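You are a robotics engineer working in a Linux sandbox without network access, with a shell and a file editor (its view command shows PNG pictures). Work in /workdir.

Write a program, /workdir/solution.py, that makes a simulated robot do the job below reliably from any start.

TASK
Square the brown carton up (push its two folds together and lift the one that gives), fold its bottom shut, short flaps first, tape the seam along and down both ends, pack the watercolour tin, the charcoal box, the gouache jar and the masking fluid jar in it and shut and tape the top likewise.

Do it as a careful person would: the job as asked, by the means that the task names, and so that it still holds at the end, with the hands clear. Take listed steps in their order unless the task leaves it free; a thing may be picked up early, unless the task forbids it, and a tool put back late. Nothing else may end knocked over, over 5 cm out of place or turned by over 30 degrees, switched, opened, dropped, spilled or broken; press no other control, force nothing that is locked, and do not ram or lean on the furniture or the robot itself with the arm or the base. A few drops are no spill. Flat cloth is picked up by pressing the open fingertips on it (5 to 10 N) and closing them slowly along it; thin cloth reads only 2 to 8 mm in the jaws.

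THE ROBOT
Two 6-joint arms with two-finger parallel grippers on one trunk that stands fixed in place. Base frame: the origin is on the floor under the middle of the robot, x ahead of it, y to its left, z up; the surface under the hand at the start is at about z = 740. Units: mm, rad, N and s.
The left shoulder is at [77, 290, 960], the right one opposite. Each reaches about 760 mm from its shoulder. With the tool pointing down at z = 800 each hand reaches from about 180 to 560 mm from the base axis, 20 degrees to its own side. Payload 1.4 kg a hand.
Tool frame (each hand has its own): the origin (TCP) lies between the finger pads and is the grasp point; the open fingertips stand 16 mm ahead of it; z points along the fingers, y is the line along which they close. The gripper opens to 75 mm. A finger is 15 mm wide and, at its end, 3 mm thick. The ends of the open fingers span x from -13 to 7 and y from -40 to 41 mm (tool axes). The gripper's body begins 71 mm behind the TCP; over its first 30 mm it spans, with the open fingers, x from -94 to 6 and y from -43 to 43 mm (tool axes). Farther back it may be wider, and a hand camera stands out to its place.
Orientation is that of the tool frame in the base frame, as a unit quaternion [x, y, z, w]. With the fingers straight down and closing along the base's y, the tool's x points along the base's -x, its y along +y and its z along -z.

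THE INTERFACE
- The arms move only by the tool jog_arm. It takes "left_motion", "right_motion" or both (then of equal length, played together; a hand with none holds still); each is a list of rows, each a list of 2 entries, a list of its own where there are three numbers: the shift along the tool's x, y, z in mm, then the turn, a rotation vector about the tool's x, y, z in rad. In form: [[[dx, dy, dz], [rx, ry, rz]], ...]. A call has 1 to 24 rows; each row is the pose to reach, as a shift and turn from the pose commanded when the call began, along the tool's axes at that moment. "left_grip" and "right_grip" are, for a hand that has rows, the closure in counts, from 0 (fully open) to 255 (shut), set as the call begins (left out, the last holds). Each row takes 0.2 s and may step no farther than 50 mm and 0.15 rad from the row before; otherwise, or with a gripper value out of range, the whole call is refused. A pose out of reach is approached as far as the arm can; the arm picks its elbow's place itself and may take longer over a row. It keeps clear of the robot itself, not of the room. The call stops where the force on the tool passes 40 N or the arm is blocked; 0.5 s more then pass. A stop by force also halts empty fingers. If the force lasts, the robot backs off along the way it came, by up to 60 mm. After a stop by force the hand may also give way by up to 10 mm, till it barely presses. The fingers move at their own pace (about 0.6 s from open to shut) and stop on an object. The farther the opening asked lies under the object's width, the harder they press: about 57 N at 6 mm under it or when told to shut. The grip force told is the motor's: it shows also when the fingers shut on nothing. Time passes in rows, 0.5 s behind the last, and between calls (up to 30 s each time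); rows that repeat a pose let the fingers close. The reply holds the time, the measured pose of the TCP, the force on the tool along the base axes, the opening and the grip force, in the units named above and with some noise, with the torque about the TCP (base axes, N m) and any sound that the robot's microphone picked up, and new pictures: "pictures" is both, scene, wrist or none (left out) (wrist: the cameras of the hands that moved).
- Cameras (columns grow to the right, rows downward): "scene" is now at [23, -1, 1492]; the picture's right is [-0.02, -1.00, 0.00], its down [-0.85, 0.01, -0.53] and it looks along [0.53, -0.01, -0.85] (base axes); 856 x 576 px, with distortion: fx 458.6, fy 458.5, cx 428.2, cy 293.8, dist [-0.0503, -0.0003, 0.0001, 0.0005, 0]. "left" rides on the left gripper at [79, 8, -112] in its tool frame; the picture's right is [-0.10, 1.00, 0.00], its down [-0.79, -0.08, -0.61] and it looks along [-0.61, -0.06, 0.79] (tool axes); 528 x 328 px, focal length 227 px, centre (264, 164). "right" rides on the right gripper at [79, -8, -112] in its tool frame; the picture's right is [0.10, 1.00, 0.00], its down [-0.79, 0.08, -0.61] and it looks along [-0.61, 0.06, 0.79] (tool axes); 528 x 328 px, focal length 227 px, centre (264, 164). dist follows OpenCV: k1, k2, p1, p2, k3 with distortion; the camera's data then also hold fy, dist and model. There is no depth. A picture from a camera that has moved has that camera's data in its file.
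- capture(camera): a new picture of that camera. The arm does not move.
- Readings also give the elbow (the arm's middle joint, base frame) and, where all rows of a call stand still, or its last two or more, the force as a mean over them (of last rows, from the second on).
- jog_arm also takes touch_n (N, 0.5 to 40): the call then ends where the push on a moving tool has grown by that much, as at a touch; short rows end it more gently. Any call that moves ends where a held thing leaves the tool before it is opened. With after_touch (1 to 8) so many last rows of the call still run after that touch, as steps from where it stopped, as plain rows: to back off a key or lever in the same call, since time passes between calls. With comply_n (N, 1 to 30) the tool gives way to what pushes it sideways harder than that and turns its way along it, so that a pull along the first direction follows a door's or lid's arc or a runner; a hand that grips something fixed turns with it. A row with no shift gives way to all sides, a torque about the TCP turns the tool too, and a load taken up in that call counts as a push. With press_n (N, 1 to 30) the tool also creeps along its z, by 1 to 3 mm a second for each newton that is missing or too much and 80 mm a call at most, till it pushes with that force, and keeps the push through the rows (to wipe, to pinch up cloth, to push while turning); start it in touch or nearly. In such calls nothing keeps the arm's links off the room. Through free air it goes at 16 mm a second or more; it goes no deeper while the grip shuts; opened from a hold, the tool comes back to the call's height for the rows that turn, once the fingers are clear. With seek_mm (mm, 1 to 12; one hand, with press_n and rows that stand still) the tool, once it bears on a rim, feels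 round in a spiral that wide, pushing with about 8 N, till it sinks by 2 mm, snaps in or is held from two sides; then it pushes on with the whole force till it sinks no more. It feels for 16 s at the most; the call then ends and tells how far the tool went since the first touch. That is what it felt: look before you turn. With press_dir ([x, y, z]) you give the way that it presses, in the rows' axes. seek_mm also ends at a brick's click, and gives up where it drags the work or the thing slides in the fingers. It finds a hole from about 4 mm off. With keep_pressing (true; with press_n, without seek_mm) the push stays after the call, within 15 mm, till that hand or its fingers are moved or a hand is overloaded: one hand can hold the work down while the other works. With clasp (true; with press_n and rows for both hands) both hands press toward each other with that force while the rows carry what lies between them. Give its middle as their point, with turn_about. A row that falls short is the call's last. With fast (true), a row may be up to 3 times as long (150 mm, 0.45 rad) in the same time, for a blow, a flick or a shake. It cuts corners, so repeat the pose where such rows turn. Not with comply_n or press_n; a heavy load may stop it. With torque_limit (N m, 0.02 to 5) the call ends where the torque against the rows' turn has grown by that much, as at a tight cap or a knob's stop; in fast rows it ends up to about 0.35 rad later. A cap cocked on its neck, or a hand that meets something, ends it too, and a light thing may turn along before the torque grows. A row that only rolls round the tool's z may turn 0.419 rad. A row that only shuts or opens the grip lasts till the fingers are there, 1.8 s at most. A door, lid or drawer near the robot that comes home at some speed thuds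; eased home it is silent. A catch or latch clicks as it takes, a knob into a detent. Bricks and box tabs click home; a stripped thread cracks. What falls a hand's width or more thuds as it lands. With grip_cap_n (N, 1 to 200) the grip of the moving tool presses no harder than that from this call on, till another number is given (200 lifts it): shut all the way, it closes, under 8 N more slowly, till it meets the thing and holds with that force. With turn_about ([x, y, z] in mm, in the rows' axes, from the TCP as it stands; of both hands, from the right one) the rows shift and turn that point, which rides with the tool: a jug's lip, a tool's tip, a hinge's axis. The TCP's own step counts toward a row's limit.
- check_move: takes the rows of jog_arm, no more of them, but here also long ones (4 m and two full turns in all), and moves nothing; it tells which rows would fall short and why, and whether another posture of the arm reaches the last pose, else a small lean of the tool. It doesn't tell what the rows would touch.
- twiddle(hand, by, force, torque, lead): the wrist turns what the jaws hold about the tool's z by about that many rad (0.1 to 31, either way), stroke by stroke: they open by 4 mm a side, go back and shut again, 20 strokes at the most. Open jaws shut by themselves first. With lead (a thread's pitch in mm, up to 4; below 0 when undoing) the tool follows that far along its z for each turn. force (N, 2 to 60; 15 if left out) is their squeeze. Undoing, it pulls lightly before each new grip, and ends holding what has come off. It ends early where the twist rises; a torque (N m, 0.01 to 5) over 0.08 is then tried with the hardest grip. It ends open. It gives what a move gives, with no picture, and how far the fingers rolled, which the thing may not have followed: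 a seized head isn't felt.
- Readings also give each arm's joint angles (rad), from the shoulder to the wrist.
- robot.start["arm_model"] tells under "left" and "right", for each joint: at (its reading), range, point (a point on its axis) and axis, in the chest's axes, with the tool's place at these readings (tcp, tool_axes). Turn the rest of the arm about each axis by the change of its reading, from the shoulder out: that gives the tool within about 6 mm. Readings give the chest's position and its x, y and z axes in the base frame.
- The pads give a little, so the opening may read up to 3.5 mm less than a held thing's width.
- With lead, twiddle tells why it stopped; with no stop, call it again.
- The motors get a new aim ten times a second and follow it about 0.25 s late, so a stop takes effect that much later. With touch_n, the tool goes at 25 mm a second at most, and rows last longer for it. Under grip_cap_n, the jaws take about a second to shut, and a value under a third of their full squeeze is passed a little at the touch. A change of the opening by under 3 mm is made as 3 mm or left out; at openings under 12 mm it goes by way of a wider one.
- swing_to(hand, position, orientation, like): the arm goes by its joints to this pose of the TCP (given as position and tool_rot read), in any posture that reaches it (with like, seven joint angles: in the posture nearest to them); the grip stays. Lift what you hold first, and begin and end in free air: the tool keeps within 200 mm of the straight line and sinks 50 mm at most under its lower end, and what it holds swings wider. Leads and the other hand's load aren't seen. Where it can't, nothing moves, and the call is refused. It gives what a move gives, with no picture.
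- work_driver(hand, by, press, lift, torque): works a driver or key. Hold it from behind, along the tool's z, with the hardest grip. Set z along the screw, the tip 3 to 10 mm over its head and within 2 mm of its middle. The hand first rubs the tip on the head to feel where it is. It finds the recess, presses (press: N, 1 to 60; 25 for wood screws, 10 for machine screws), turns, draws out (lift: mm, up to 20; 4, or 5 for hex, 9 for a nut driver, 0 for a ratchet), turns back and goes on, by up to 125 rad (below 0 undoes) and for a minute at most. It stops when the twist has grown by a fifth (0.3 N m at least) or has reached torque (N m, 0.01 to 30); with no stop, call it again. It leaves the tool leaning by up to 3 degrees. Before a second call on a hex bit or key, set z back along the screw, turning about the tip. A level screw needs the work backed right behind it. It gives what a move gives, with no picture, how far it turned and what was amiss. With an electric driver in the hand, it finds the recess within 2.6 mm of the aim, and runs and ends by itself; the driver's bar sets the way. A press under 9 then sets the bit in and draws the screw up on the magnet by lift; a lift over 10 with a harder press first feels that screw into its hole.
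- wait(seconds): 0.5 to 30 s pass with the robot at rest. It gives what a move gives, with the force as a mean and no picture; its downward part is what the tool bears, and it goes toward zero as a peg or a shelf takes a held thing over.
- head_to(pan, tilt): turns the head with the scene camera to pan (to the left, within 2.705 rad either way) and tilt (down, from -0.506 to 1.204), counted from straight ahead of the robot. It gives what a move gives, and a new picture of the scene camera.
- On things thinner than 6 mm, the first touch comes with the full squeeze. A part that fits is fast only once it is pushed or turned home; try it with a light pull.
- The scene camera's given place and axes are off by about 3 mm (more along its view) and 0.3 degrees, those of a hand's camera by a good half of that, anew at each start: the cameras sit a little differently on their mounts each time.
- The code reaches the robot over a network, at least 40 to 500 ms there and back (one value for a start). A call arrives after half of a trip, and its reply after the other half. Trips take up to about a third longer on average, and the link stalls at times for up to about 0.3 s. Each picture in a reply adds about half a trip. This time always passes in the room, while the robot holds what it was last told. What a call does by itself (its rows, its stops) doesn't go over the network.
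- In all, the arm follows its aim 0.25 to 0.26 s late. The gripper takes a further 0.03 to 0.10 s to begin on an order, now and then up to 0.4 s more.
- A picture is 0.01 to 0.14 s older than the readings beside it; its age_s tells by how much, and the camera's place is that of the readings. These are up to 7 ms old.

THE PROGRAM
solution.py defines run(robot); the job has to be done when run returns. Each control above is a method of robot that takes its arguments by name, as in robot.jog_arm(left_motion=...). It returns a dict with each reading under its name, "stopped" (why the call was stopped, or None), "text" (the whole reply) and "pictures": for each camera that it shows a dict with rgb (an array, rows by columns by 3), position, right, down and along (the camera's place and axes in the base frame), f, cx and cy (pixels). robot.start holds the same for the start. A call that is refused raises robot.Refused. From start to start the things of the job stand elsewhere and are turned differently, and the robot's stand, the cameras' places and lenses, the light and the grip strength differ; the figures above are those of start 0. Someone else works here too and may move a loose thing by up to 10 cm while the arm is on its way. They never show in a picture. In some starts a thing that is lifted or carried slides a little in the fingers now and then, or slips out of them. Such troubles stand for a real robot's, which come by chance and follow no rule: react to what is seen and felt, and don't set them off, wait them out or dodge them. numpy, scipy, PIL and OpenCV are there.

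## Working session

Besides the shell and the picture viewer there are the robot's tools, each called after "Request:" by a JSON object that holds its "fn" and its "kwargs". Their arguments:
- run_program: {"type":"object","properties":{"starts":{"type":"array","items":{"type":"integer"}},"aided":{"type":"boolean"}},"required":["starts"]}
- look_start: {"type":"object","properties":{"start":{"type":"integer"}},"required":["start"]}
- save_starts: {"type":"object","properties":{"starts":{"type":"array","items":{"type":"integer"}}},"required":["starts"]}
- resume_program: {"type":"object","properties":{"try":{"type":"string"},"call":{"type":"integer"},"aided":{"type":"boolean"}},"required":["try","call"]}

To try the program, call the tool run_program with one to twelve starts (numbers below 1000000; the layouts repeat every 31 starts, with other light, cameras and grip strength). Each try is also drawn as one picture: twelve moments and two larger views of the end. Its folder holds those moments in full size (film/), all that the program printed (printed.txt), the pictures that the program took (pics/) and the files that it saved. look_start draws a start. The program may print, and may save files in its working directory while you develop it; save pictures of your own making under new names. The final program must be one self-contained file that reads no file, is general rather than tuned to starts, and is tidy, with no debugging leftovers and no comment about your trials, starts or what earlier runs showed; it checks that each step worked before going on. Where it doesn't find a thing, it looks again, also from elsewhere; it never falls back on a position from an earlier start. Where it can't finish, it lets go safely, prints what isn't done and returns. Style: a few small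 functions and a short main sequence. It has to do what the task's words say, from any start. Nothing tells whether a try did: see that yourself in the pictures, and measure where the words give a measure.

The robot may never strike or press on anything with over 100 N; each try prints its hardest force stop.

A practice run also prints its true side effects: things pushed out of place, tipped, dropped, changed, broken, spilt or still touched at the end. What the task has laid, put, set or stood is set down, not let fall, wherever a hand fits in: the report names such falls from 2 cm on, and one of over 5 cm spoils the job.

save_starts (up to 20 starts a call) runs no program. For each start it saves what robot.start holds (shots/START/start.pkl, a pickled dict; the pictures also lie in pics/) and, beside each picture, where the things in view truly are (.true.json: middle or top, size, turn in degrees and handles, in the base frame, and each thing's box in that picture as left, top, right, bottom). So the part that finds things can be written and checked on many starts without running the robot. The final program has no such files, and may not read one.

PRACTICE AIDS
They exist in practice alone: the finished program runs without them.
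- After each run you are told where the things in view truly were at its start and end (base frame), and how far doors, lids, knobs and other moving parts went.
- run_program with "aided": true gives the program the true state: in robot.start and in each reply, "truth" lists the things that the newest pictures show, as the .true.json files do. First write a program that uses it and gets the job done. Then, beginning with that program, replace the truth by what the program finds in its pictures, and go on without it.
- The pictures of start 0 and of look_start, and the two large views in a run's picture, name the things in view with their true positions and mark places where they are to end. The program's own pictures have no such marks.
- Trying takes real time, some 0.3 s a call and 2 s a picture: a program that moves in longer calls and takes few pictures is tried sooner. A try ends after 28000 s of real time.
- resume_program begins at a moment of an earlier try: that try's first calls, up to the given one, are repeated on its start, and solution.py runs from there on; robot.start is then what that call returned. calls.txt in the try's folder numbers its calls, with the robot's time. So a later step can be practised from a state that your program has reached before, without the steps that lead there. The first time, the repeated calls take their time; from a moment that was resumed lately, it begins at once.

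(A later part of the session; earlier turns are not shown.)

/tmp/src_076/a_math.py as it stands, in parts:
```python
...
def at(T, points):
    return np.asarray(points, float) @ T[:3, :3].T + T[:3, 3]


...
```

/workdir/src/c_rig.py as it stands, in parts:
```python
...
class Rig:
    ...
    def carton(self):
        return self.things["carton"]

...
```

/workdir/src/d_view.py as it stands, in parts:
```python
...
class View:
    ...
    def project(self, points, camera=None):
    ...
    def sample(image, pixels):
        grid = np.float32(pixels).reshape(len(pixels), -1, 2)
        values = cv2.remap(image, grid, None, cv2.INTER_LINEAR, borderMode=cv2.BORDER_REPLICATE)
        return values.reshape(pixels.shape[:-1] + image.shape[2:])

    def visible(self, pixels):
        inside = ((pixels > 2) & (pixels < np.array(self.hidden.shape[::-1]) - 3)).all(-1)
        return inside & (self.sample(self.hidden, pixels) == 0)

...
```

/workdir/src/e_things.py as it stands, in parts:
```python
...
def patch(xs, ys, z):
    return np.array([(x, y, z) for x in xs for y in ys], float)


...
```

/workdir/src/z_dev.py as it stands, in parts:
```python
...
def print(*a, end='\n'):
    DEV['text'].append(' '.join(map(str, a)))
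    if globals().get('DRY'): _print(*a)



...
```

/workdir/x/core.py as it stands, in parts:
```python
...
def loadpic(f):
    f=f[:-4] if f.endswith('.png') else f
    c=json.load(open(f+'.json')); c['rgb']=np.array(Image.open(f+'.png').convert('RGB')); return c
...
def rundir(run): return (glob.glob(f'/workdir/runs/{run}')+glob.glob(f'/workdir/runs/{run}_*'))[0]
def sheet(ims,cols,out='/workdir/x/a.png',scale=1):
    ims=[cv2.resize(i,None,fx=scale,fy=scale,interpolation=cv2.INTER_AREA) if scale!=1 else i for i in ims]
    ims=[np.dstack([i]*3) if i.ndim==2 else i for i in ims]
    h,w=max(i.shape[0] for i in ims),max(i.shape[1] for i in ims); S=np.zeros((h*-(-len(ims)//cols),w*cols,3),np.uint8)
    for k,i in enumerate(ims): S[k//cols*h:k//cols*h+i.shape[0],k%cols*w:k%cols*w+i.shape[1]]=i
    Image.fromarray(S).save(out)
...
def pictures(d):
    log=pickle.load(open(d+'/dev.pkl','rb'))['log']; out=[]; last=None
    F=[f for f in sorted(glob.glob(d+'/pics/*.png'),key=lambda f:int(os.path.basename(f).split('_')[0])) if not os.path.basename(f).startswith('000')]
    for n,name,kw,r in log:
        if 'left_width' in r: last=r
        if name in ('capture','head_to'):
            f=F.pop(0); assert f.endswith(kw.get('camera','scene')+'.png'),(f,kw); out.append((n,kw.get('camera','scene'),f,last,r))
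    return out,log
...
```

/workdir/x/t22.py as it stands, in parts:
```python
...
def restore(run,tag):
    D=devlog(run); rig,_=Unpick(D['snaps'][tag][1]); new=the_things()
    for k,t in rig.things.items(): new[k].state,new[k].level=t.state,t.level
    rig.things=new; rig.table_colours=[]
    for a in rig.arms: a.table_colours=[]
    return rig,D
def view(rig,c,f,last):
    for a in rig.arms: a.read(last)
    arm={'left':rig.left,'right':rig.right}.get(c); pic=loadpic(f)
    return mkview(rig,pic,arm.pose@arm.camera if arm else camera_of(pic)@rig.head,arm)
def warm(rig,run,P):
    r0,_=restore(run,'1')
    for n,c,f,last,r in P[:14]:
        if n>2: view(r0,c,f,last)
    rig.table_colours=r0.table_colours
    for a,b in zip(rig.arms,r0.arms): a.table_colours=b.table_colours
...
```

```bash
cd /workdir/src; cat j_flaps.py k_tape.py l_pack.py y_main.py
```

```text
# ---------------------------------------------------------------- the flaps

SHORT, LONG = 4, 6


def arc(angle, radius, gap):
    """How far inward and upward of its hinge a point lies that keeps a gap behind a folded flap."""
    return radius * sin(angle) - gap * cos(angle), radius * cos(angle) + gap * sin(angle)


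def at_short_flaps(rig, inward, height, tilt, roll=0):
    """Both hands at the short flaps. A roll of 90 turns the fingers' straight backs to the end walls."""
    return rig.both(lambda side: fingertip(rig.carton.top, (roll / 4 - 12, side * (101 - inward), height - 6),
                                           lean(15 - roll / 18, -side * tilt, x=heading(180 - side * roll, 0)), (-3, 0, 16)))


def on_short_flaps(rig, angle, force):
    return rig.both(lambda side: force * rig.carton.frame[:3, :3] @ (0, -side * cos(angle), -sin(angle)))


def flaps_at(rig, pair, *angles):
    """Look at the carton; tells whether both flaps of a pair stand at the first of the angles rather than another."""
    shapes = np.tile(rig.carton.state[3:], (len(angles) ** 2, 1))
    shapes[:, pair - 3:pair - 1] = list(itertools.product(angles, repeat=2))
    return judge(rig, *shapes) == 0


def open_short_flaps(rig):
    """Bend the short flaps outward, to make room for the hand."""
    flaps_at(rig, SHORT, 0, -57)
    approach(rig, "carton", lambda: [at_short_flaps(rig, 26, 110, 10)], 0)
    rig.move(at_short_flaps(rig, 24, 55, 10), settle=1)
    for angle, force in ((0, 1), (-25, 3), (-55, 4), (-85, 4), (-112, 4)):
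        rig.move(at_short_flaps(rig, *arc(angle, 55, -4), 10), on_short_flaps(rig, angle, -force), step=12, hold=0)
    spy(rig, "open", 0)
    rig.relax(at_short_flaps(rig, *arc(-60, 55, -4), 10), step=15, hold=0)
    rig.move(at_short_flaps(rig, -15, 105, 10))
    if not flaps_at(rig, SHORT, -57, 0):
        raise Trouble("a short flap doesn't stay open")


def true_up(rig):
    """Pinch both short flaps with the hands held square, which squares the standing carton's walls."""
    def astride(height):
        return rig.both(lambda side: rig.carton.top @ shift(0, side * 102, height) @ lean(15, 0))

    approach(rig, "carton", lambda: [astride(105)], 50)
    rig.move(astride(46), step=15, settle=1)
    rig.grip(dict.fromkeys(rig.arms, 0))
    rig.move(astride(46), settle=1)
    spy(rig, "true", 0)
    rig.grip(dict.fromkeys(rig.arms, 50))
    rig.move(astride(105))
    rig.carton.state[3] = 88
    if not flaps_at(rig, SHORT, 0, 92) or abs(rig.carton.state[3] - 90) > 8:
        raise Trouble("the carton's walls are askew")


def fold_short_flaps(rig):
    """Fold both short flaps in, and so far down that they spring back to level."""
    def at_angle(angle, gap=0):
        tilt = np.interp(angle, (-60, 0, 100, 120, 140, 165), (55, 36, 36, 32, 26, 16))
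        roll = np.interp(angle, (10, 90), (0, 90))
        gap += 2 + 3 * cos(roll) + 10 * sin(roll) * abs(cos(angle + tilt))
        return *arc(angle, np.interp(angle, (-30, 40), (47, 56)), gap), tilt, roll

    start = -57 * (rig.carton.state[8] == 3)
    flaps_at(rig, SHORT, start, -25, 92)
    if abs(rig.carton.state[3] - 90) > 5.5 and not rig.carton.state[4:6].any():
        true_up(rig)
    outward, low, tilt, _ = at_angle(start, 19)
    approach(rig, "carton", lambda: [at_short_flaps(rig, outward - 22, low + 30, tilt)], 0)
    rig.move(at_short_flaps(rig, outward, low, tilt), settle=1)
    for angle in *np.linspace(start, 120, 7), 140, 155, 165:
        rig.move(at_short_flaps(rig, *at_angle(angle)), on_short_flaps(rig, angle, 3.5 * (angle > start)),
                 step=12, angle=0.14, hold=2 * (angle == 165))
    spy(rig, "shorts", 0)
    if max(np.hypot(*(arm.pose - arm.goal)[1:3, 3]) for arm in rig.arms) > 16:
        raise Trouble("the short flaps don't go down")
    for angle, force in ((140, 2), (115, 1), (92, 0)):
        rig.move(at_short_flaps(rig, *at_angle(angle)), on_short_flaps(rig, angle, force), step=7, hold=0)
    rig.move(at_short_flaps(rig, 35, 90, 40, 90))
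    spy(rig, "shorts", 1)
    if not flaps_at(rig, SHORT, 92, -40):
        raise Trouble("a short flap doesn't stay shut")


def fold_long_flaps(rig):
    """Fold both long flaps down at once; they spring half way back.

    The fingertips slide on the card, so each pushes square to its flap, and the carton is watched since it shifts."""
    carton = rig.carton

    def at_flaps(inward, height, along):
        return rig.both(lambda side: fingertip(carton.top, (side * (inward - 71), side * along, height - 2),
                                               lean(20, -side * 54, x=side * Y)))

    def reached(arm):
        x, _, z = at(inv(carton.top) @ arm.pose, (0, 0, 16))
        return np.degrees(np.arctan2(arm.side * x + 71, z + 2) + 6 / max(np.hypot(arm.side * x + 71, z + 2), 30))

    def fold_to(angle, angles, forces):
        across = {arm: carton.frame[:3, :3] @ (arm.side * cos(a), 0, -sin(a)) for arm, a in angles.items()}
        rig.move(at_flaps(*arc(angle, 54, 6), np.interp(angle, (0, 50, 90), (-9, 0, 7))),
                 {arm: forces[arm] * across[arm] for arm in rig.arms}, step=10)
        spy(rig, "longs", (round(angle), *(round(reached(arm)) for arm in rig.arms), *carton.state[:3].round()))
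        return {arm: (arm.goal - arm.pose)[:3, 3] @ across[arm] for arm in rig.arms}

    flaps_at(rig, LONG, 0, 40)
    if not near(carton.frame, rig.work, 60, 0.25):
        swivel(rig, 0)
    approach(rig, "carton", lambda: [at_flaps(-24, 98, 20)], 0)
    rig.move(at_flaps(-22, 56, -9), settle=1)
    for angle, force in (0, 1), (8, 4), (18, 5.5), (30, 6.5):
        forces = dict.fromkeys(rig.arms, force)
        lags = fold_to(angle, dict.fromkeys(rig.arms, angle), forces)
    for _ in range(12):
        carton.state[6:8] = np.clip([reached(rig.right), reached(rig.left)], 0, 90)
        sight(rig, "carton", [rig.look()], (8, 5, 3, 0, 0, 0, 6, 6), reach=0)
        angles = {arm: reached(arm) for arm in rig.arms}
        if min(angles.values()) > 82:
            break
        aim = min(min(angles.values()) + 15, 93)
        forces = {arm: np.clip(forces[arm] + 0.15 * lags[arm], 3, 11) for arm in rig.arms}
        lags = fold_to(aim, {arm: (angles[arm] + aim) / 2 for arm in rig.arms}, forces)
        if max(apart(arm.pose, arm.goal)[0] for arm in rig.arms) > 30:
            raise Trouble("the long flaps jam")
    else:
        raise Trouble("the long flaps don't go down")
    fold_to(93, dict.fromkeys(rig.arms, 88), dict.fromkeys(rig.arms, 8))
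    rig.relax(at_flaps(42, 78, 18), step=12, hold=0)
    rig.move(at_flaps(25, 90, 110))
    if not flaps_at(rig, LONG, 50, 0):
        raise Trouble("a long flap doesn't stay bent")


# ---------------------------------------------------------------- taping

GUN_GRASP = shift(-48, -17.5, 25) @ Ry(-15) @ pointing(-UP, x=X)


def gun_parks(rig):
    """Places where the gun lies turned so that the right hand can take it for taping, clear of the carton."""
    boxes = rig.boxes(but=["tape gun"])[1:] + [Box(rig.work @ Rz(55), (-160, 0), (-235, -100), (0, 200))]
    balls, places = np.array(rig.gun.bulk), []
    for x, y, yaw in itertools.product(range(390, 471, 20), range(-510, -400, 20), (50, 60, 70)):
        place = spot(x, y, yaw)
        gap = min((box.distance(at(place, balls[:, :3])) - balls[:, 3]).min() for box in boxes)
        if gap > 0 and x > rig.front + 55 and room(rig, rig.right, place @ GUN_GRASP, "tape gun") > 5:
            places.append((abs(x - 430) / 80 + abs(yaw - 60) / 30 - min(gap, 35) / 20, place))
    return sorted(places, key=lambda place: place[0])


def take_gun(rig):
    """Take the gun for taping; if it doesn't lie right for that, turn it first."""
    hand = rig.right
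    if room(rig, hand, rig.gun.frame @ GUN_GRASP, "tape gun") < 0:
        origin = move_thing(rig, "tape gun", lambda: gun_parks(rig))
        rig.gun_home = origin if abs(yaw_of(origin) - yaw_of(rig.gun_home)) < 30 else rig.gun_home
    approach(rig, "tape gun", lambda: [{hand: hover(rig.gun.frame @ GUN_GRASP)}], 75)
    pick(rig, hand, "tape gun", GUN_GRASP, GUN_GRASP)
    spy(rig, "gun", 0)


def hold_shut(rig):
    """Press both long flaps down with the left hand's open fingers, at the end of the seam that is taped last."""
    def astride(height):
        return {rig.left: fingertip(rig.carton.top, (0, 70, height), pointing(heading(-90, 45), x=-UP), (7, 0, 16))}

    approach(rig, "carton", lambda: [astride(95)], 75)
    rig.move(astride(70), settle=1)
    for height, force, width in ((45, 1, 75), (30, 5, 70), (15, 8, 60), (0, 12, 50)):
        rig.move(astride(height), {rig.left: -force * UP}, step=8, grips={rig.left: width})
    rig.carton.state[6:8] = 90
    if not sight(rig, "carton", [rig.look()], (8, 8, 4, 2), reach=0) or rig.left.pose[2, 3] > rig.left.goal[2, 3] + 12:
        raise Trouble("the flaps aren't held shut")


def hold_aside(rig):
    """Shift the left hand from the seam to the far flap, out of the gun's way."""
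    def on_flap(*point):
        return fingertip(rig.carton.top, point, pointing(heading(-150, 45), x=Y))

    rig.relax({rig.left: up(rig.left.goal, 25)})
    rig.move({rig.left: [on_flap(60, 70, 40), on_flap(52, 20, 15)]}, settle=1, grips={rig.left: 0})
    rig.move({rig.left: on_flap(52, 20, 0)}, step=6, hold=0)
    rig.move({rig.left: rig.left.goal}, {rig.left: -12 * UP})


def lay_tape(rig):
    """Roll the gun up one end wall, along the seam and down the other wall, and part the tape."""
    hand, top = rig.right, rig.carton.top
    hand.point = at(inv(hand.grasp), Gun.ROLLER)

    def pose(y, z, tilt):
        return top @ shift(0, y, z) @ Rx(tilt) @ pointing(-X, x=-UP) @ shift(*-Gun.ROLLER) @ hand.grasp

    def roll(y, z, tilt, along=0, down=0, **options):
        rig.move({hand: pose(y, z, tilt)}, {hand: top[:3, :3] @ (0, along, -down)}, step=6, angle=0.05, **options)
        check_hold(hand)
        spy(rig, "roll", (y, z, tilt, *at(inv(top) @ hand.pose, hand.point)))
        return at(inv(top) @ hand.pose, hand.point)

    def hop(*points):
        rig.relax({hand: [pose(*point) for point in points]}, step=12, settle=1)

    rig.travel({hand: pose(-175, 0, 10)})
    rig.heard.clear()
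    hop((-132, -48, 10))
    roll(-114, -48, 10, 1)
    start = roll(-114, -48, 10, 5.5, hold=3)[1] + 19
    for z in range(-16, 5, 4):
        if roll(-114, z, 10, 4.5)[2] > -12:
            break
    if "rip" not in rig.heard:
        raise Trouble("no tape comes off the roll")
    hop((-124, -5, 10), (-120, 26, 5), (start, 24, 5))
    roll(start, 12, 5, 0, 1)
    roll(start, 12, 5, 0, 5)
    roll(-15, 12, -10, 0.5, 5)
    hold_aside(rig)
    roll(50, 12, -30, 0.5, 5)
    roll(start + 175, 12, -50, 0.5, 4.5)
    level = roll(start + 191, 12, -56, 0.5, 3.5)[2] - 12
    hop((start + 195, level + 26, -56), (start + 226, level + 22, -56))
    hop((start + 224, level - 11, -56))
    roll(start + 209, level - 11, -56, -1)
    roll(start + 209, level - 11, -56, -5.5, hold=2)
    roll(start + 209, level - 48, -56, -5.5)
    roll(start + 209, level - 9, -56, -3)
    roll(start + 228, level - 9, -56)
    rig.move({hand: [pose(140, 50, -25), pose(-100, 80, 0)]})
    spy(rig, "parted", 0)


def tape_shows(view, frame):
    """How much warmer the middle of a stretch of the tape's way looks than the card on either side."""
    middle, sides = (view.project(at(frame, patch(xs, (-3, 0, 3), 0))) for xs in (range(-12, 13, 6), (-52, -40, 40, 52)))
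    if unit(view.camera[:3, 3] - frame[:3, 3]) @ frame[:3, 2] < 0.2 or not view.visible(middle).all():
        return 0
    beside = view.sample(view.colours["warm"], sides)[view.visible(sides)]
    return np.median(view.sample(view.colours["warm"], middle)) - np.median(beside) if len(beside) > 3 else 0


def check_tape(rig):
    """Look whether the tape runs all along the seam and down both end walls."""
    if not flaps_at(rig, LONG, 90, 50):
        raise Trouble("the tape doesn't hold the flaps shut")
    views = [rig.look()]
    approach(rig, "carton", lambda: [above(rig, *standing_clasp(rig, rig.carton.frame))], 12)
    views += [rig.look(arm) for arm in rig.arms]
    stretches = [shift(y=y) for y in range(-90, 91, 20)]
    stretches += [shift(0, 103 * side, z) @ Rx(-90 * side) for side in (1, -1) for z in (-14, -31)]
    shows = [max(tape_shows(view, rig.carton.top @ stretch) for view in views) for stretch in stretches]
    spy(rig, "tape", shows)
    if min(shows) < 0.15:
        raise Trouble("the tape has a gap")


def tape_seam(rig):
    flaps_at(rig, LONG, 50, 90)
    swivel(rig, 53)
    take_gun(rig)
    hold_shut(rig)
    lay_tape(rig)
    rig.relax({rig.left: up(rig.left.goal, 60)})
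    put(rig, rig.right, rig.gun.frame)
    rig.right.point = TIP
    check_tape(rig)


def return_gun(rig):
    move_thing(rig, "tape gun", lambda: [(0, rig.gun_home)])
    rig.stand_aside()
    if not near(find(rig, "tape gun").frame, rig.gun_home, 25, 0.3):
        raise Trouble("the tape gun isn't back in its place")


# ---------------------------------------------------------------- packing

# Each item's place across the carton, its height, where along it the fingers hold it, and the hand's tilt.
# The jars stand on the flat things, since the short flaps sweep the carton's ends.
SLOTS = {"watercolour tin": (31, 8, -10, 16), "charcoal box": (-34, 8, -10, 16),
         "gouache jar": (31, 30, 0, 12), "masking fluid jar": (-33, 34, 0, 12)}


def work_place(rig):
    return rig.work


def packing_place(rig):
    """Where the carton's length points to the right shoulder, which lets the upright hand fit in."""
    x, y = max(410, rig.front + 105), -185
    return spot(x, y, np.degrees(np.arctan2(y + 300, x - 60)) - 90)


def upright_grasp(rig, name, frame):
    """How the right hand can take an item for packing if it lies at this frame: the room it has, and its pose."""
    item = rig.things[name]
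    held = shift(SLOTS[name][2], 0, 21 if item.period else 38) @ pointing(-UP, x=-X)
    poses = [Rz(azimuth) @ held for azimuth in range(0, 360, 180 if item.period else 30)]
    gaps = [room(rig, rig.right, frame @ T, name) for T in poses]
    best = int(np.argmax([min(gap, 15) + 5 * min(rig.right.slack(frame @ T), 0.5) for gap, T in zip(gaps, poses)]))
    return gaps[best], poses[best], held


def handover_places(rig, name):
    near = [entry for entry in free_places(rig, name) if np.hypot(*(entry[1][:2, 3] - (60, -300))) < 475]
    return list(itertools.islice((entry for entry in near[:500] if upright_grasp(rig, name, entry[1])[0] > 12), 60))


def pack(rig, name):
    """Bring an item within the right hand's reach, and set it down in its place in the carton."""
    item, hand, (across, level, _, tilt) = rig.things[name], rig.right, SLOTS[name]

    def choose():
        if upright_grasp(rig, name, item.frame)[0] < 2:
            move_thing(rig, name, lambda: handover_places(rig, name))
        _, shut, held = upright_grasp(rig, name, item.frame)
        return {hand: hover(item.frame @ shut), rig.left: ASIDE}, shut, held

    def over_slot(rise):
        lifted = shift(across, 0, level + item.width / 2 * sin(tilt))
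        return rig.carton.frame @ lifted @ Ry(-tilt * np.sign(across)) @ shift(z=rise) @ Rz(90) @ hand.grasp

    def over_flap():
        return shift(*rig.carton.frame[:3, :3] @ (0, -50, 83 - level)) @ over_slot(100)

    if item.level:
        return
    pick(rig, hand, name, *approach(rig, name, choose, 75)[1:])
    approach(rig, "carton", lambda: [{hand: over_flap()}])
    rig.move({hand: over_slot(108 - level)}, settle=1)
    check_hold(hand)
    spy(rig, "mouth", 0)
    rig.move({hand: over_slot(0)}, step=12, hold=2)
    spy(rig, "slot", 0)
    check_hold(hand)
    hand.held = None
    rig.grip({hand: item.width + 9})
    rig.move({hand: [over_slot(108 - level), over_flap()]}, step=18)
    item.expect(rig.carton.frame @ shift(across) @ Rz(90))
    if not shows_in_carton(rig, name):
        raise Trouble(f"the {name} doesn't show in the carton")
    item.level = level


# ---------------------------------------------------------------- the job

def draw_back(rig, arm):
    """Pull the fingers out along their length, and lift the hand, as far as there is room."""
    backs = [arm.goal @ shift(z=-back) for back in (50, 25, 0)]
    ways = [[T, up(T, share * max(30, 950 - T[2, 3]))] for share in (1, 0.6, 0.3, 0) for T in backs]
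    for way in ways:
        postures = np.array([arm.q, *map(arm.solve, way)])
        gaps = arm.clearance(postures, rig.fixed, rig.other(arm))
        if min(map(arm.slack, way)) > 0 and gaps.min() >= min(5, gaps[0] - 1):
            return rig.move({arm: way}, step=15)


def let_go(rig):
    """Stop pushing, draw the hands clear, put back what they hold, and take them out of the way."""
    for arm in rig.arms:
        arm.rest()
        if arm.held and not holds(arm):
            if arm.held.name not in rig.known:
                arm.held.state[:2] = (arm.pose @ inv(arm.grasp))[:2, 3]
            arm.held = None
    pinching = {arm: min(arm.width + 10, 75) for arm in rig.arms if arm.squeeze > 15 and arm.width > 1 and not arm.held}
    rig.move({arm: arm.goal for arm in rig.arms}, hold=3, grips=pinching)
    for arm in sorted(rig.arms, key=lambda arm: -arm.goal[2, 3]):
        draw_back(rig, arm)
        rig.confirm(arm)
    for arm in rig.arms:
        if arm.held:
            rig.travel({rig.other(arm): ASIDE})
            put(rig, arm, arm.held.frame)
    rig.stand_aside()


def attempt(rig, step, *arguments):
    """Do a step; after a trouble, let go, look at everything anew and try again."""
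    for tries_left in (3, 2, 1, 0):
        try:
            if tries_left < 3:
                let_go(rig)
            if rig.work is not None:
                refresh(rig)
            return step(rig, *arguments)
        except Trouble as trouble:
            print(f"Trouble: {trouble}.")
            if not tries_left:
                raise


def get_ready(rig):
    calibrate(rig, survey(rig))


def closing(end):
    return [(f"folding the short {end} flaps", fold_short_flaps), (f"folding the long {end} flaps", fold_long_flaps),
            (f"taping the {end}", tape_seam)]


STEPS = [("finding the things", get_ready),
         ("squaring the carton up", square_up),
         ("standing it bottom up", tip_over, 1),
         *closing("bottom"),
         ("turning it back", swivel, 0),
         ("laying it on its side", tip_over, 2),
         ("standing it on its bottom", tip_over, 3),
         ("opening its top", open_short_flaps),
         ("bringing it to the right hand", lead_by_flap, packing_place),
         *((f"packing the {name}", pack, name) for name in ITEMS),
         ("bringing it back to the middle", lead_by_flap, work_place),
         *closing("top"),
         ("putting the tape gun back", return_gun)]


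def run(robot):
    rig = Rig(robot)
    for number, (_, step, *arguments) in enumerate(STEPS):
        try:
            attempt(rig, step, *arguments)
        except Trouble:
            print("Not done:", "; ".join(name for name, *_ in STEPS[number:]))
            with contextlib.suppress(Trouble):
                let_go(rig)
            return
    print("The carton is packed and taped.")
```

```bash
cd /workdir; cat src/z_dev.py; cat mk.sh; cat x/all.py; cat x/t22.py; cat x/dry3.py; cat x/core.py
```

```text
# ======================================================================= DEV LAYER (not in the final program)
import pickle, os, base64, time, traceback
np.set_printoptions(precision=1, suppress=True, linewidth=220)
TRUTH = {}
DEV = dict(n=0, log=[], snaps={}, pics=0, arms=[], text=[])
_print = print


def print(*a, end='\n'):
    DEV['text'].append(' '.join(map(str, a)))
    if globals().get('DRY'): _print(*a)



class Spy:
    def __init__(s, robot):
        s.robot, s.start = robot, robot.start
        s.Refused = getattr(robot, 'Refused', RuntimeError)
        s.note(robot.start)

    def note(s, r):
        DEV['last'] = r
        for t in r.get('truth', []):
            TRUTH[t['name'].replace('brown carton ', '')] = t

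    def __getattr__(s, name):
        def call(**kw):
            r = getattr(s.robot, name)(**kw)
            DEV['n'] += 1
            s.note(r)
            small = {k: v for k, v in kw.items() if 'motion' not in k}
            DEV['log'].append((DEV['n'], name, small, {k: v for k, v in r.items() if k not in ('pictures', 'text')}))
            if name == 'jog_arm' and 'rig' in DEV:
                DEV['arms'].append((DEV['n'], [(a.name, a.want, a.sense, a.bias, a.push, bool(a.held), a.goal, a.offset, a.base) for a in DEV['rig'].arms if a.name + '_motion' in kw]))
            return r
        return call


def snap(rig, tag):
    robot, rig.robot = rig.robot, None
    DEV['snaps'][tag] = (DEV['n'], None if globals().get('DRY') else Pick((rig, TRUTH)))
    rig.robot = robot
    print('SNAP', tag, DEV['n'], 't=%.0f' % next((l[3]['clock'] for l in DEV['log'][::-1] if 'clock' in l[3]), 0))


def show(rig, tag=''):
    o = f"{tag} #{DEV['n']}"
    I = lambda v: ','.join('%d' % round(x) for x in v)
    r = next((l[3] for l in DEV['log'][::-1] if 'clock' in l[3]), None)
    for a in rig.arms:
        T, G = a.pose, a.goal
        o += f" | {a.name[0]} p {I(T[:3,3])} off {I(T[:3,3]-G[:3,3])} deg {I(np.degrees(turn_of(T@inv(G))))} F {I(r[a.name+'_contact_force']) if r else ''} w {a.width:.0f}"
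    print(o)


def dev_run(robot, main):
    spy = Spy(robot)
    if STATE:
        DEV['n'], blob = STATE[0], base64.b64decode(STATE[1])
        rig, old = Unpick(blob)
        TRUTH.update({**old, **TRUTH})
        rig.robot = spy
    else:
        rig = Rig(spy)
    DEV['rig'] = rig
    try:
        main(rig)
    except Exception as e:
        print('ERR', repr(e), [f'{f.name}:{f.lineno}' for f in traceback.extract_tb(e.__traceback__)[1:]])
    finally:
        rig.look()
        pickle.dump({k: v for k, v in DEV.items() if k not in ('last', 'rig')}, open('dev.pkl', 'wb'))
        open('log.txt', 'w').write('\n'.join(DEV['text']) + '\n')
        _print(DEV['text'][-1][:200], 'cpu %.0f' % time.process_time())
        robot.head_to(pan=2.5, tilt=-0.5)


class _P(pickle.Pickler):
    def persistent_id(s, o):
        return o.__name__ if isinstance(o, type) and globals().get(o.__name__) is o and o.__module__ == Rig.__module__ else None


class _U(pickle.Unpickler):
    def persistent_load(s, name):
        return globals()[name]


def Pick(o):
    import io
    f = io.BytesIO(); _P(f).dump(o); return f.getvalue()


def Unpick(b):
    import io
    return _U(io.BytesIO(b)).load()




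def true_states():
    T, o = TRUTH, {}
    if 'inside' in T:
        t = T['inside']; m = np.array([*t['top'][:2], 0.]) + 45 * heading(t['yaw'] + 90, 0) + 70 * heading(t['yaw'], 0)
        o['carton'] = [m[0], m[1], wrap(t['yaw'] + 90)]
    for k, n, d in (('tape gun', 'red tape gun', 0),) + tuple((n, n, 90) for n in ITEMS):
        if n in T: o[k] = [*T[n]['centre'][:2], T[n]['yaw'] + d]
    return o


def errors(rig, tag='', names=None):
    t = true_states()
    print(tag, 'ERRS', ' '.join('%s %s' % (k[:4], ','.join('%.0f' % v for v in [*(rig.things[k].state[:2] - t[k][:2]), wrap(rig.things[k].state[2] - t[k][2], rig.things[k].period or 1e-3)])) for k in t if not names or k in names))


def flaps(tag=''):
    T = TRUTH
    print(tag, '#%d' % DEV['n'], ' '.join(''.join(w[0] if w != 'bottom' else '_' for w in k.split()) + ':%d' % t['now'] for k, t in sorted(T.items()) if 'now' in t and abs(t['now']) > 3 and k not in ('back wall', 'right wall')), T.get('inside', {}).get('top'), T.get('inside', {}).get('yaw'), 'tilt', T.get('brown carton', {}).get('tilt'))


def spy(rig, tag, value):
    if globals().get('DRY'): return
    if tag == 'judge': return print('   judge %.2f' % value[0], ','.join('%d' % round(v) for v in value[1:]))
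    if tag in ('stance', 'packed'): return print('  ', tag, value)
    if tag == 'longs': return flaps(f'  longs {value} F ' + ' '.join('%.1f/%.0f' % (np.linalg.norm(a.push), apart(a.pose, a.goal)[0]) for a in rig.arms))
    if tag == 'moved': return print('  MOVED', value)
    if tag == 'tape': return print('  tape', ' '.join('%.2f' % v for v in value))
    if tag == 'roll':
        heard = DEV['last'].get('heard')
        return print('  roll #%d' % DEV['n'], ','.join('%d' % round(v) for v in value[:3]), '->', ','.join('%d' % round(v) for v in value[3:]), heard or '')
    if tag in SPY:
        rig.look(rig.right) if tag in ('gun', 'mouth', 'slot') else rig.look()
    if tag in SPY + ('square', 'true'): flaps(f'  {tag} {value}')
    show(rig, f'  {tag} {value}')
    if tag == 'parted': print('  heard', rig.heard)


SPY = 'gun', 'slot', 'shorts', 'parted'


def carton_error(rig):
    c, t = rig.carton, TRUTH.get('inside')
    print('  carton', c.state)
    flaps('  true')


def job(rig, last=99, retry=True):
    first = int(STATE[2]) if STATE else 0
    for i, (_, step, *arguments) in enumerate(STEPS):
        if first <= i <= last:
            snap(rig, str(i))
            print('STEP', i, step.__name__, *[a for a in arguments if not callable(a)])
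            attempt(rig, step, *arguments) if retry else step(rig, *arguments)
            carton_error(rig)
    snap(rig, str(last + 1))
    print('DONE')
#!/bin/bash
# mk.sh exp.py [run tag]: dev build of solution.py
cd /workdir; cat src/[a-y]_*.py src/z_dev.py "$1" > solution.py
if [ -n "$2" ]; then python3 -c "
import pickle,base64,glob
d=(glob.glob('runs/$2')+glob.glob('runs/$2_*'))[0]; n,b=pickle.load(open(d+'/dev.pkl','rb'))['snaps']['$3']; print('resume',d[5:],n)
open('solution.py','a').write('STATE = %r\n'%((n,base64.b64encode(b).decode(),'$3'),))"; else echo "STATE = None" >> solution.py; fi
echo "run = lambda robot: dev_run(robot, experiment)" >> solution.py
python3 -c "import ast;ast.parse(open('solution.py').read())"
def experiment(rig):
    job(rig, 99)
# colour counts inside the carton from right-wrist pictures at over_flap; and stance recognition on 076_start8
import core
from core import *
def restore(run,tag):
    D=devlog(run); rig,_=Unpick(D['snaps'][tag][1]); new=the_things()
    for k,t in rig.things.items(): new[k].state,new[k].level=t.state,t.level
    rig.things=new; rig.table_colours=[]
    for a in rig.arms: a.table_colours=[]
    return rig,D
def view(rig,c,f,last):
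    for a in rig.arms: a.read(last)
    arm={'left':rig.left,'right':rig.right}.get(c); pic=loadpic(f)
    return mkview(rig,pic,arm.pose@arm.camera if arm else camera_of(pic)@rig.head,arm)
def warm(rig,run,P):
    r0,_=restore(run,'1')
    for n,c,f,last,r in P[:14]:
        if n>2: view(r0,c,f,last)
    rig.table_colours=r0.table_colours
    for a,b in zip(rig.arms,r0.arms): a.table_colours=b.table_colours
if __name__=='__main__':
  for run in ('076_start3','076_start19','076_start22'):
    rig,D=restore(run,'12'); P,log=pictures(rundir(run)); warm(rig,run,P)
    for k in range(11,15):
        a,b=D['snaps'][str(k)][0],D['snaps'][str(k+1)][0]
        n,c,f,last,r=[p for p in P if a<p[0]<=b and p[1]=='right'][-1]
        v=view(rig,c,f,last); px=v.project(at(rig.carton.frame,patch(range(-62,63,2),range(-92,93,2),30)))
        print(run,k,{h:int(((v.sample(v.colours[h],px)>0.7)&v.visible(px)).sum()) for h in ('blue','black','yellow','pink')},v.visible(px).mean().round(2))
  run='076_start8'; rig,D=restore(run,'11'); P,log=pictures(rundir(run)); warm(rig,run,P); core.spy=lambda r,t,v:print(t,v)
  V={n:view(rig,c,f,last) for n,c,f,last,r in P if n in (415,416,424,427,418)}; print(list(V))
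  it=rig.things[ITEMS[0]]; it.state[:2]=509,18
  best_stance(rig,ITEMS[0],[V[415]],300); best_stance(rig,ITEMS[0],[V[415],V[424],V[427]],120)
# clearing + packing logic only, with noise: dry3.py seed n...
import core,sys,time
from core import *
core.DRY=True; P=core._print; core.print=lambda *a,**k:None
def fakeshove(rig,name,*a):
    shove(rig,name,*a); t=rig.things[name]; sh=at(inv(t.frame),(60,300,0)); side=np.sign(sh[1]); end=-np.sign(sh[0])
    t.expect(t.frame@shift(-end*34)@Rz(-35*side*end)@shift(end*34)); P('shove',end=' ')
def go(n,seed):
    rig=fake(n); rnd=np.random.default_rng(seed*100+n); log=[]
    if seed:
        for t in rig.things.values(): t.state[:3]+=rnd.normal(0,3,3)
        if seed>2:
            k=ITEMS[rnd.integers(4)]; t=rig.things[k]; s0=t.state.copy()
            for _ in range(200):
                t.state=s0+[*rnd.uniform(50,100)*heading(rnd.uniform(0,360),0)[:2],rnd.normal(0,15)]; R=at(t.frame,t.rim)
                if R[:,0].min()>rig.front+10 and R[:,1].max()<rig.left_edge-10 and min(b.distance(R).min() for b in rig.boxes(but=[k])[1:])>15: break
            else: t.state=s0
        rig.back+=rnd.normal(0,5)
    def travel(goals,grips=None,**k):
        for a,g in goals.items():
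            if g.ndim==2 and a.slack(g)<-.06: raise Trouble('reach %s'%g[:3,3].round())
            q=a.solve(g) if g.ndim==2 else g; a.q=a.want=q; a.goal=a.frames(q)[-1]
    rig.travel=travel; rig.move=lambda ways,*a,**k: travel({x:(w[-1] if isinstance(w,list) else w) for x,w in ways.items()}); rig.look=lambda arm=None:None
    def sight(rig,name,*a,**k): rig.known.add(name); return 1
    core.sight=sight; core.shove=fakeshove; core.shows_in_carton=lambda *a:1; core.holds=lambda a:True; core.attempt=lambda rig,f,*a:f(rig,*a)
    core.put=lambda rig,arm,place:(log.append(f'{arm.name[0]}:{arm.held.name[:4]}'),put(rig,arm,place))
    t0=time.time()
    try:
        core.place_flat(rig); log.append('|')
        c=rig.carton; c.state=np.r_[0,0,0,89,-57,-57,0,0,3.]; c.expect(packing_place(rig)@shift(*rnd.normal(0,6*bool(seed),2))@Rz(rnd.normal(0,3*bool(seed))))
        rig.gun.expect(spot(430,-470,60))
        for k in ITEMS: core.pack(rig,k)
    except Trouble as e: log.append('FAIL '+str(e))
    P(n,'cpu%d'%(time.time()-t0),' '.join(log),flush=True)
for n in sys.argv[2:]: go(int(n),int(sys.argv[1]))
# offline import of the program's parts
import glob,sys,pickle,json
for _f in sorted(glob.glob('/workdir/src/[a-z]_*.py')): exec(compile(open(_f).read(),_f,'exec'))
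from PIL import Image,ImageDraw
print=_print
def loadpic(f):
    f=f[:-4] if f.endswith('.png') else f
    c=json.load(open(f+'.json')); c['rgb']=np.array(Image.open(f+'.png').convert('RGB')); return c
def devlog(run): return pickle.load(open((glob.glob(f'/workdir/runs/{run}')+glob.glob(f'/workdir/runs/{run}_*'))[0]+'/dev.pkl','rb'))
def rundir(run): return (glob.glob(f'/workdir/runs/{run}')+glob.glob(f'/workdir/runs/{run}_*'))[0]
def sheet(ims,cols,out='/workdir/x/a.png',scale=1):
    ims=[cv2.resize(i,None,fx=scale,fy=scale,interpolation=cv2.INTER_AREA) if scale!=1 else i for i in ims]
    ims=[np.dstack([i]*3) if i.ndim==2 else i for i in ims]
    h,w=max(i.shape[0] for i in ims),max(i.shape[1] for i in ims); S=np.zeros((h*-(-len(ims)//cols),w*cols,3),np.uint8)
    for k,i in enumerate(ims): S[k//cols*h:k//cols*h+i.shape[0],k%cols*w:k%cols*w+i.shape[1]]=i
    Image.fromarray(S).save(out)
SURVEY=(0,1,2,3,4,5,7,8,10,12,14,19)
def truths(log):
    T={}
    for l in log:
        for t in l[3].get('truth',[]): T[t['name'].replace('brown carton ','')]=t
    return T
def true_states(T):
    o={}
    t=T['inside']; m=np.array([*t['top'][:2],0.])+45*heading(t['yaw']+90,0)+70*heading(t['yaw'],0); o['carton']=[m[0],m[1],t['yaw']+90]
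    for k,n,d in (('gun','red tape gun',0),('watercolour tin',)*2+(90,),('charcoal box',)*2+(90,),('gouache jar',)*2+(0,),('masking fluid jar',)*2+(0,),('leaflet','carton leaflet',90)):
        if n in T: o[k]=[*T[n]['centre'][:2],T[n]['yaw']+d]
    return o
def draw(rgb,view,camera,parts,colour=None,k=1):
    places=outline(view,camera,parts)
    for p in view.project(points_at(parts,places),camera): cv2.circle(rgb,tuple(np.int32((p+.5)*k)),1,(0,255,0),-1)
def arms_at(reading):
    arms=Arm('left'),Arm('right')
    for a in arms: a.read(reading)
    return arms
def pictures(d):
    log=pickle.load(open(d+'/dev.pkl','rb'))['log']; out=[]; last=None
    F=[f for f in sorted(glob.glob(d+'/pics/*.png'),key=lambda f:int(os.path.basename(f).split('_')[0])) if not os.path.basename(f).startswith('000')]
    for n,name,kw,r in log:
        if 'left_width' in r: last=r
        if name in ('capture','head_to'):
            f=F.pop(0); assert f.endswith(kw.get('camera','scene')+'.png'),(f,kw); out.append((n,kw.get('camera','scene'),f,last,r))
    return out,log
def survey_pics(s,run='063'):
    P,log=pictures(f'/workdir/runs/{run}_start{s}')
    return [(c,loadpic(f),last) for n,c,f,last,r in P],truths(log)
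def fake(n):
    st=pickle.load(open(f'/workdir/shots/{n}/start.pkl','rb')); tr=pickle.load(open('/workdir/x/lay.pkl','rb'))[n]
    class Ro: start=st
    rig=Rig(Ro()); fx,ly=tr['edges']; rig.front=50*round(fx/50); rig.left_edge=50*round(ly/50)
    if n in (6,15,17,20,27): rig.front,rig.left_edge={6:(250,250),15:(200,150),17:(250,200),20:(250,150),27:(350,350)}[n]
    tr.setdefault('gun',[rig.front+220,rig.left_edge-790,10]); tr['tape gun']=tr['gun']
    for k,t in rig.things.items(): t.state[:3]=tr[k]; rig.known.add(k)
    l=tr.get('leaflet',[rig.front+480,tr['carton'][1],0]); sheet_=spot(*l)@shift(-96)
    rig.fixed+=[Box(sheet_@Ry(29.5),(-4,200),(-215,215),(-10,310)),Box(np.eye(4),(rig.front+85,1200),(-1500,rig.left_edge-960),(0,930))]
    rig.fixed[1].span[0,1]=180
    for a in rig.arms: a.q=ASIDE.copy(); a.anchor(); a.rest()
    rig.back=at(sheet_,patch([0],(-210,210),0))[:,0].min(); rig.gun_home=rig.things['tape gun'].frame
    rig.work=spot(max(410,rig.front+70),np.clip(rig.gun_home[1,3]+420,-125,-40))
    return rig
def mkview(rig,pic,cam,arm):
    table=patch(range(380,600,10),range(-650,130,10),TABLE); bare=np.min([b.distance(table) for b in rig.boxes()[1:]],0)>25
    return View(pic,cam,rig.arms,table[bare],(arm or rig).table_colours)
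```

```bash
cd /workdir/x; cat > t23.py <<'E'
from t22 import *
ims=[]
for run in ('076_start3','076_start19','076_start22'):
    rig,D=restore(run,'12'); P,log=pictures(rundir(run))
    for k in range(11,15):
        a,b=D['snaps'][str(k)][0],D['snaps'][str(k+1)][0]
        n,c,f,last,r=[p for p in P if a<p[0]<=b and p[1]=='right'][-1]
        ims.append(loadpic(f)['rgb']); print(run,k,n,last['right_position'],b)
sheet(ims,4,scale=.8)
E
rm -f a.png; python3 t23.py
```

```text
076_start3 11 387 [356.8, -197.1, 946.4] 387
076_start3 12 422 [356.9, -198.4, 947.3] 422
076_start3 13 455 [366.6, -198.6, 964.1] 455
076_start3 14 474 [365.3, -189.9, 964.8] 474
076_start19 11 423 [343.6, -192.2, 945.4] 423
076_start19 12 458 [343.7, -193.9, 946.8] 458
076_start19 13 493 [355.0, -191.6, 966.0] 493
076_start19 14 526 [351.4, -187.8, 962.6] 526
076_start22 11 451 [388.1, -196.3, 946.3] 458
076_start22 12 515 [387.7, -193.1, 945.4] 515
076_start22 13 551 [398.1, -196.1, 966.0] 551
076_start22 14 585 [395.7, -188.3, 965.5] 585
```

View /workdir/x/a.png

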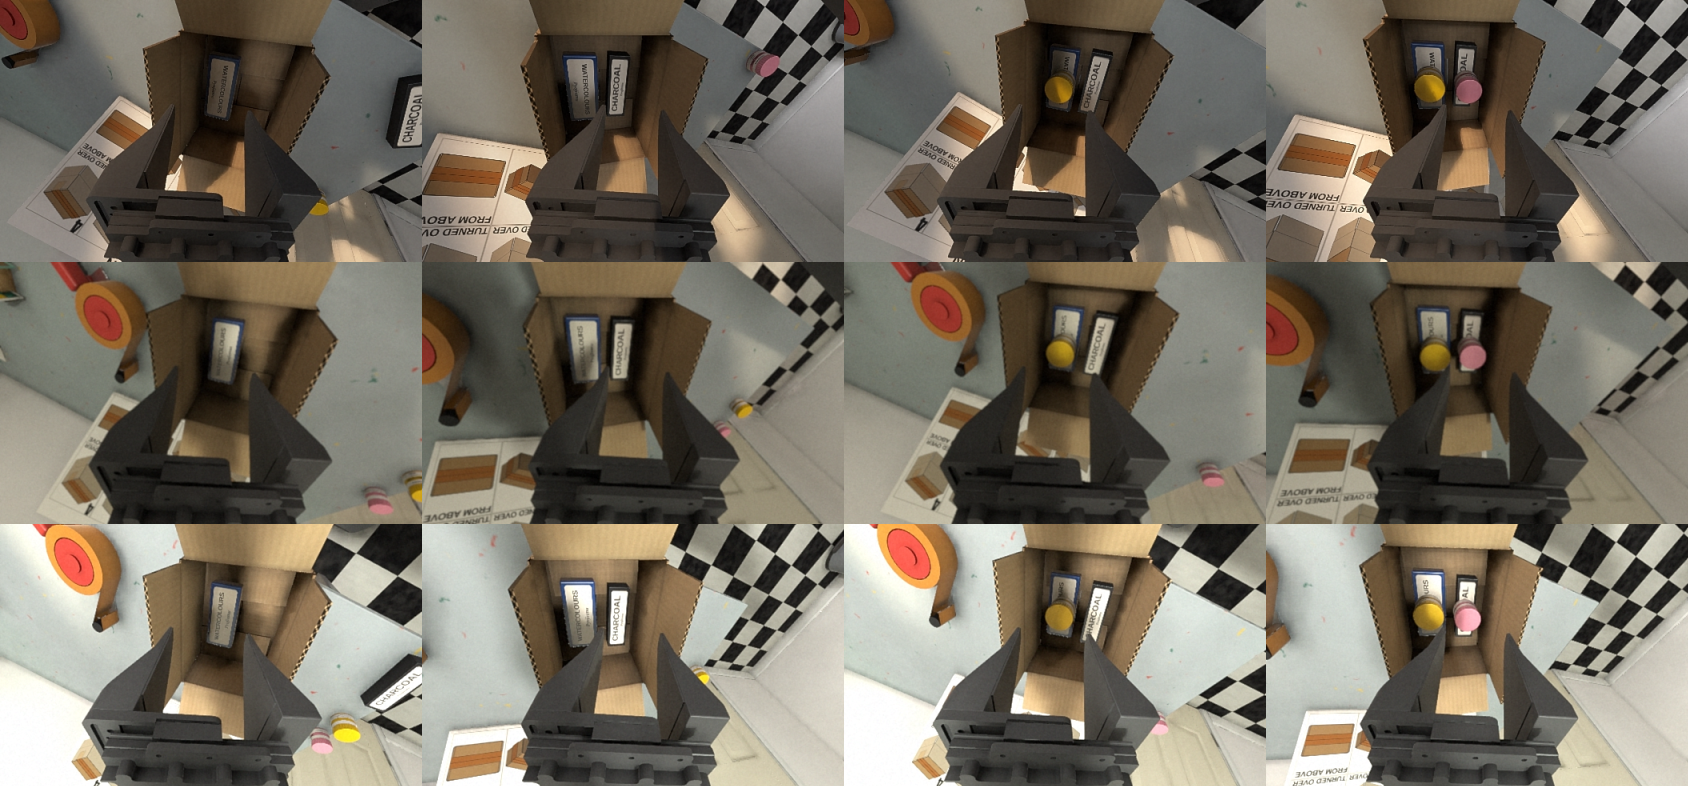

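```bash
cd /workdir/x; cat > t24.py <<'E'
from t22 import *
ims=[]
for run in ('076_start3','076_start19','076_start22'):
    rig,D=restore(run,'12'); P,log=pictures(rundir(run)); warm(rig,run,P)
    for k in range(11,15):
        a,b=D['snaps'][str(k)][0],D['snaps'][str(k+1)][0]
        n,c,f,last,r=[p for p in P if a<p[0]<=b and p[1]=='right'][-1]
        v=view(rig,c,f,last); px=v.project(at(rig.carton.frame,patch(range(-62,63,2),range(-92,93,2),30)))
        w=v.sample(v.colours['warm'],px); vis=v.visible(px); med=np.percentile(w[vis],70)
        print(run,k,'med %.2f'%med,[int(((w<t)&vis).sum())*4 for t in (.2,.3,.4,.5)],[int(((w<med-t)&vis).sum())*4 for t in (.25,.35)],vis.mean().round(2))
        ims.append(np.uint8(np.clip(w*vis*200+40,0,255)).reshape(63,93))
sheet(ims,4,scale=3.9)
E
rm -f a.png; python3 t24.py
```

```text
076_start3 11 med 0.62 [2016, 3392, 6020, 10800] [5716, 2688] 0.86
076_start3 12 med 0.44 [7432, 9044, 10540, 16192] [7244, 1972] 0.79
076_start3 13 med 0.64 [4168, 6068, 8196, 12468] [7908, 5840] 0.9
076_start3 14 med 0.48 [4476, 5516, 8936, 14864] [4736, 2872] 0.87
076_start19 11 med 0.51 [5744, 6792, 7436, 13812] [6572, 4032] 0.86
076_start19 12 med 0.45 [8372, 9424, 10484, 15532] [8432, 2208] 0.79
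076_start19 13 med 0.52 [6752, 7660, 8968, 14492] [7320, 6400] 0.92
076_start19 14 med 0.49 [4644, 5620, 8928, 14228] [5080, 3636] 0.86
076_start22 11 med 0.52 [3124, 6144, 6684, 13032] [5940, 2232] 0.84
076_start22 12 med 0.44 [8176, 8968, 10524, 17700] [7632, 5152] 0.79
076_start22 13 med 0.63 [4964, 6376, 7672, 12700] [7220, 6164] 0.89
076_start22 14 med 0.46 [4416, 6332, 8608, 16012] [4500, 2744] 0.87
```

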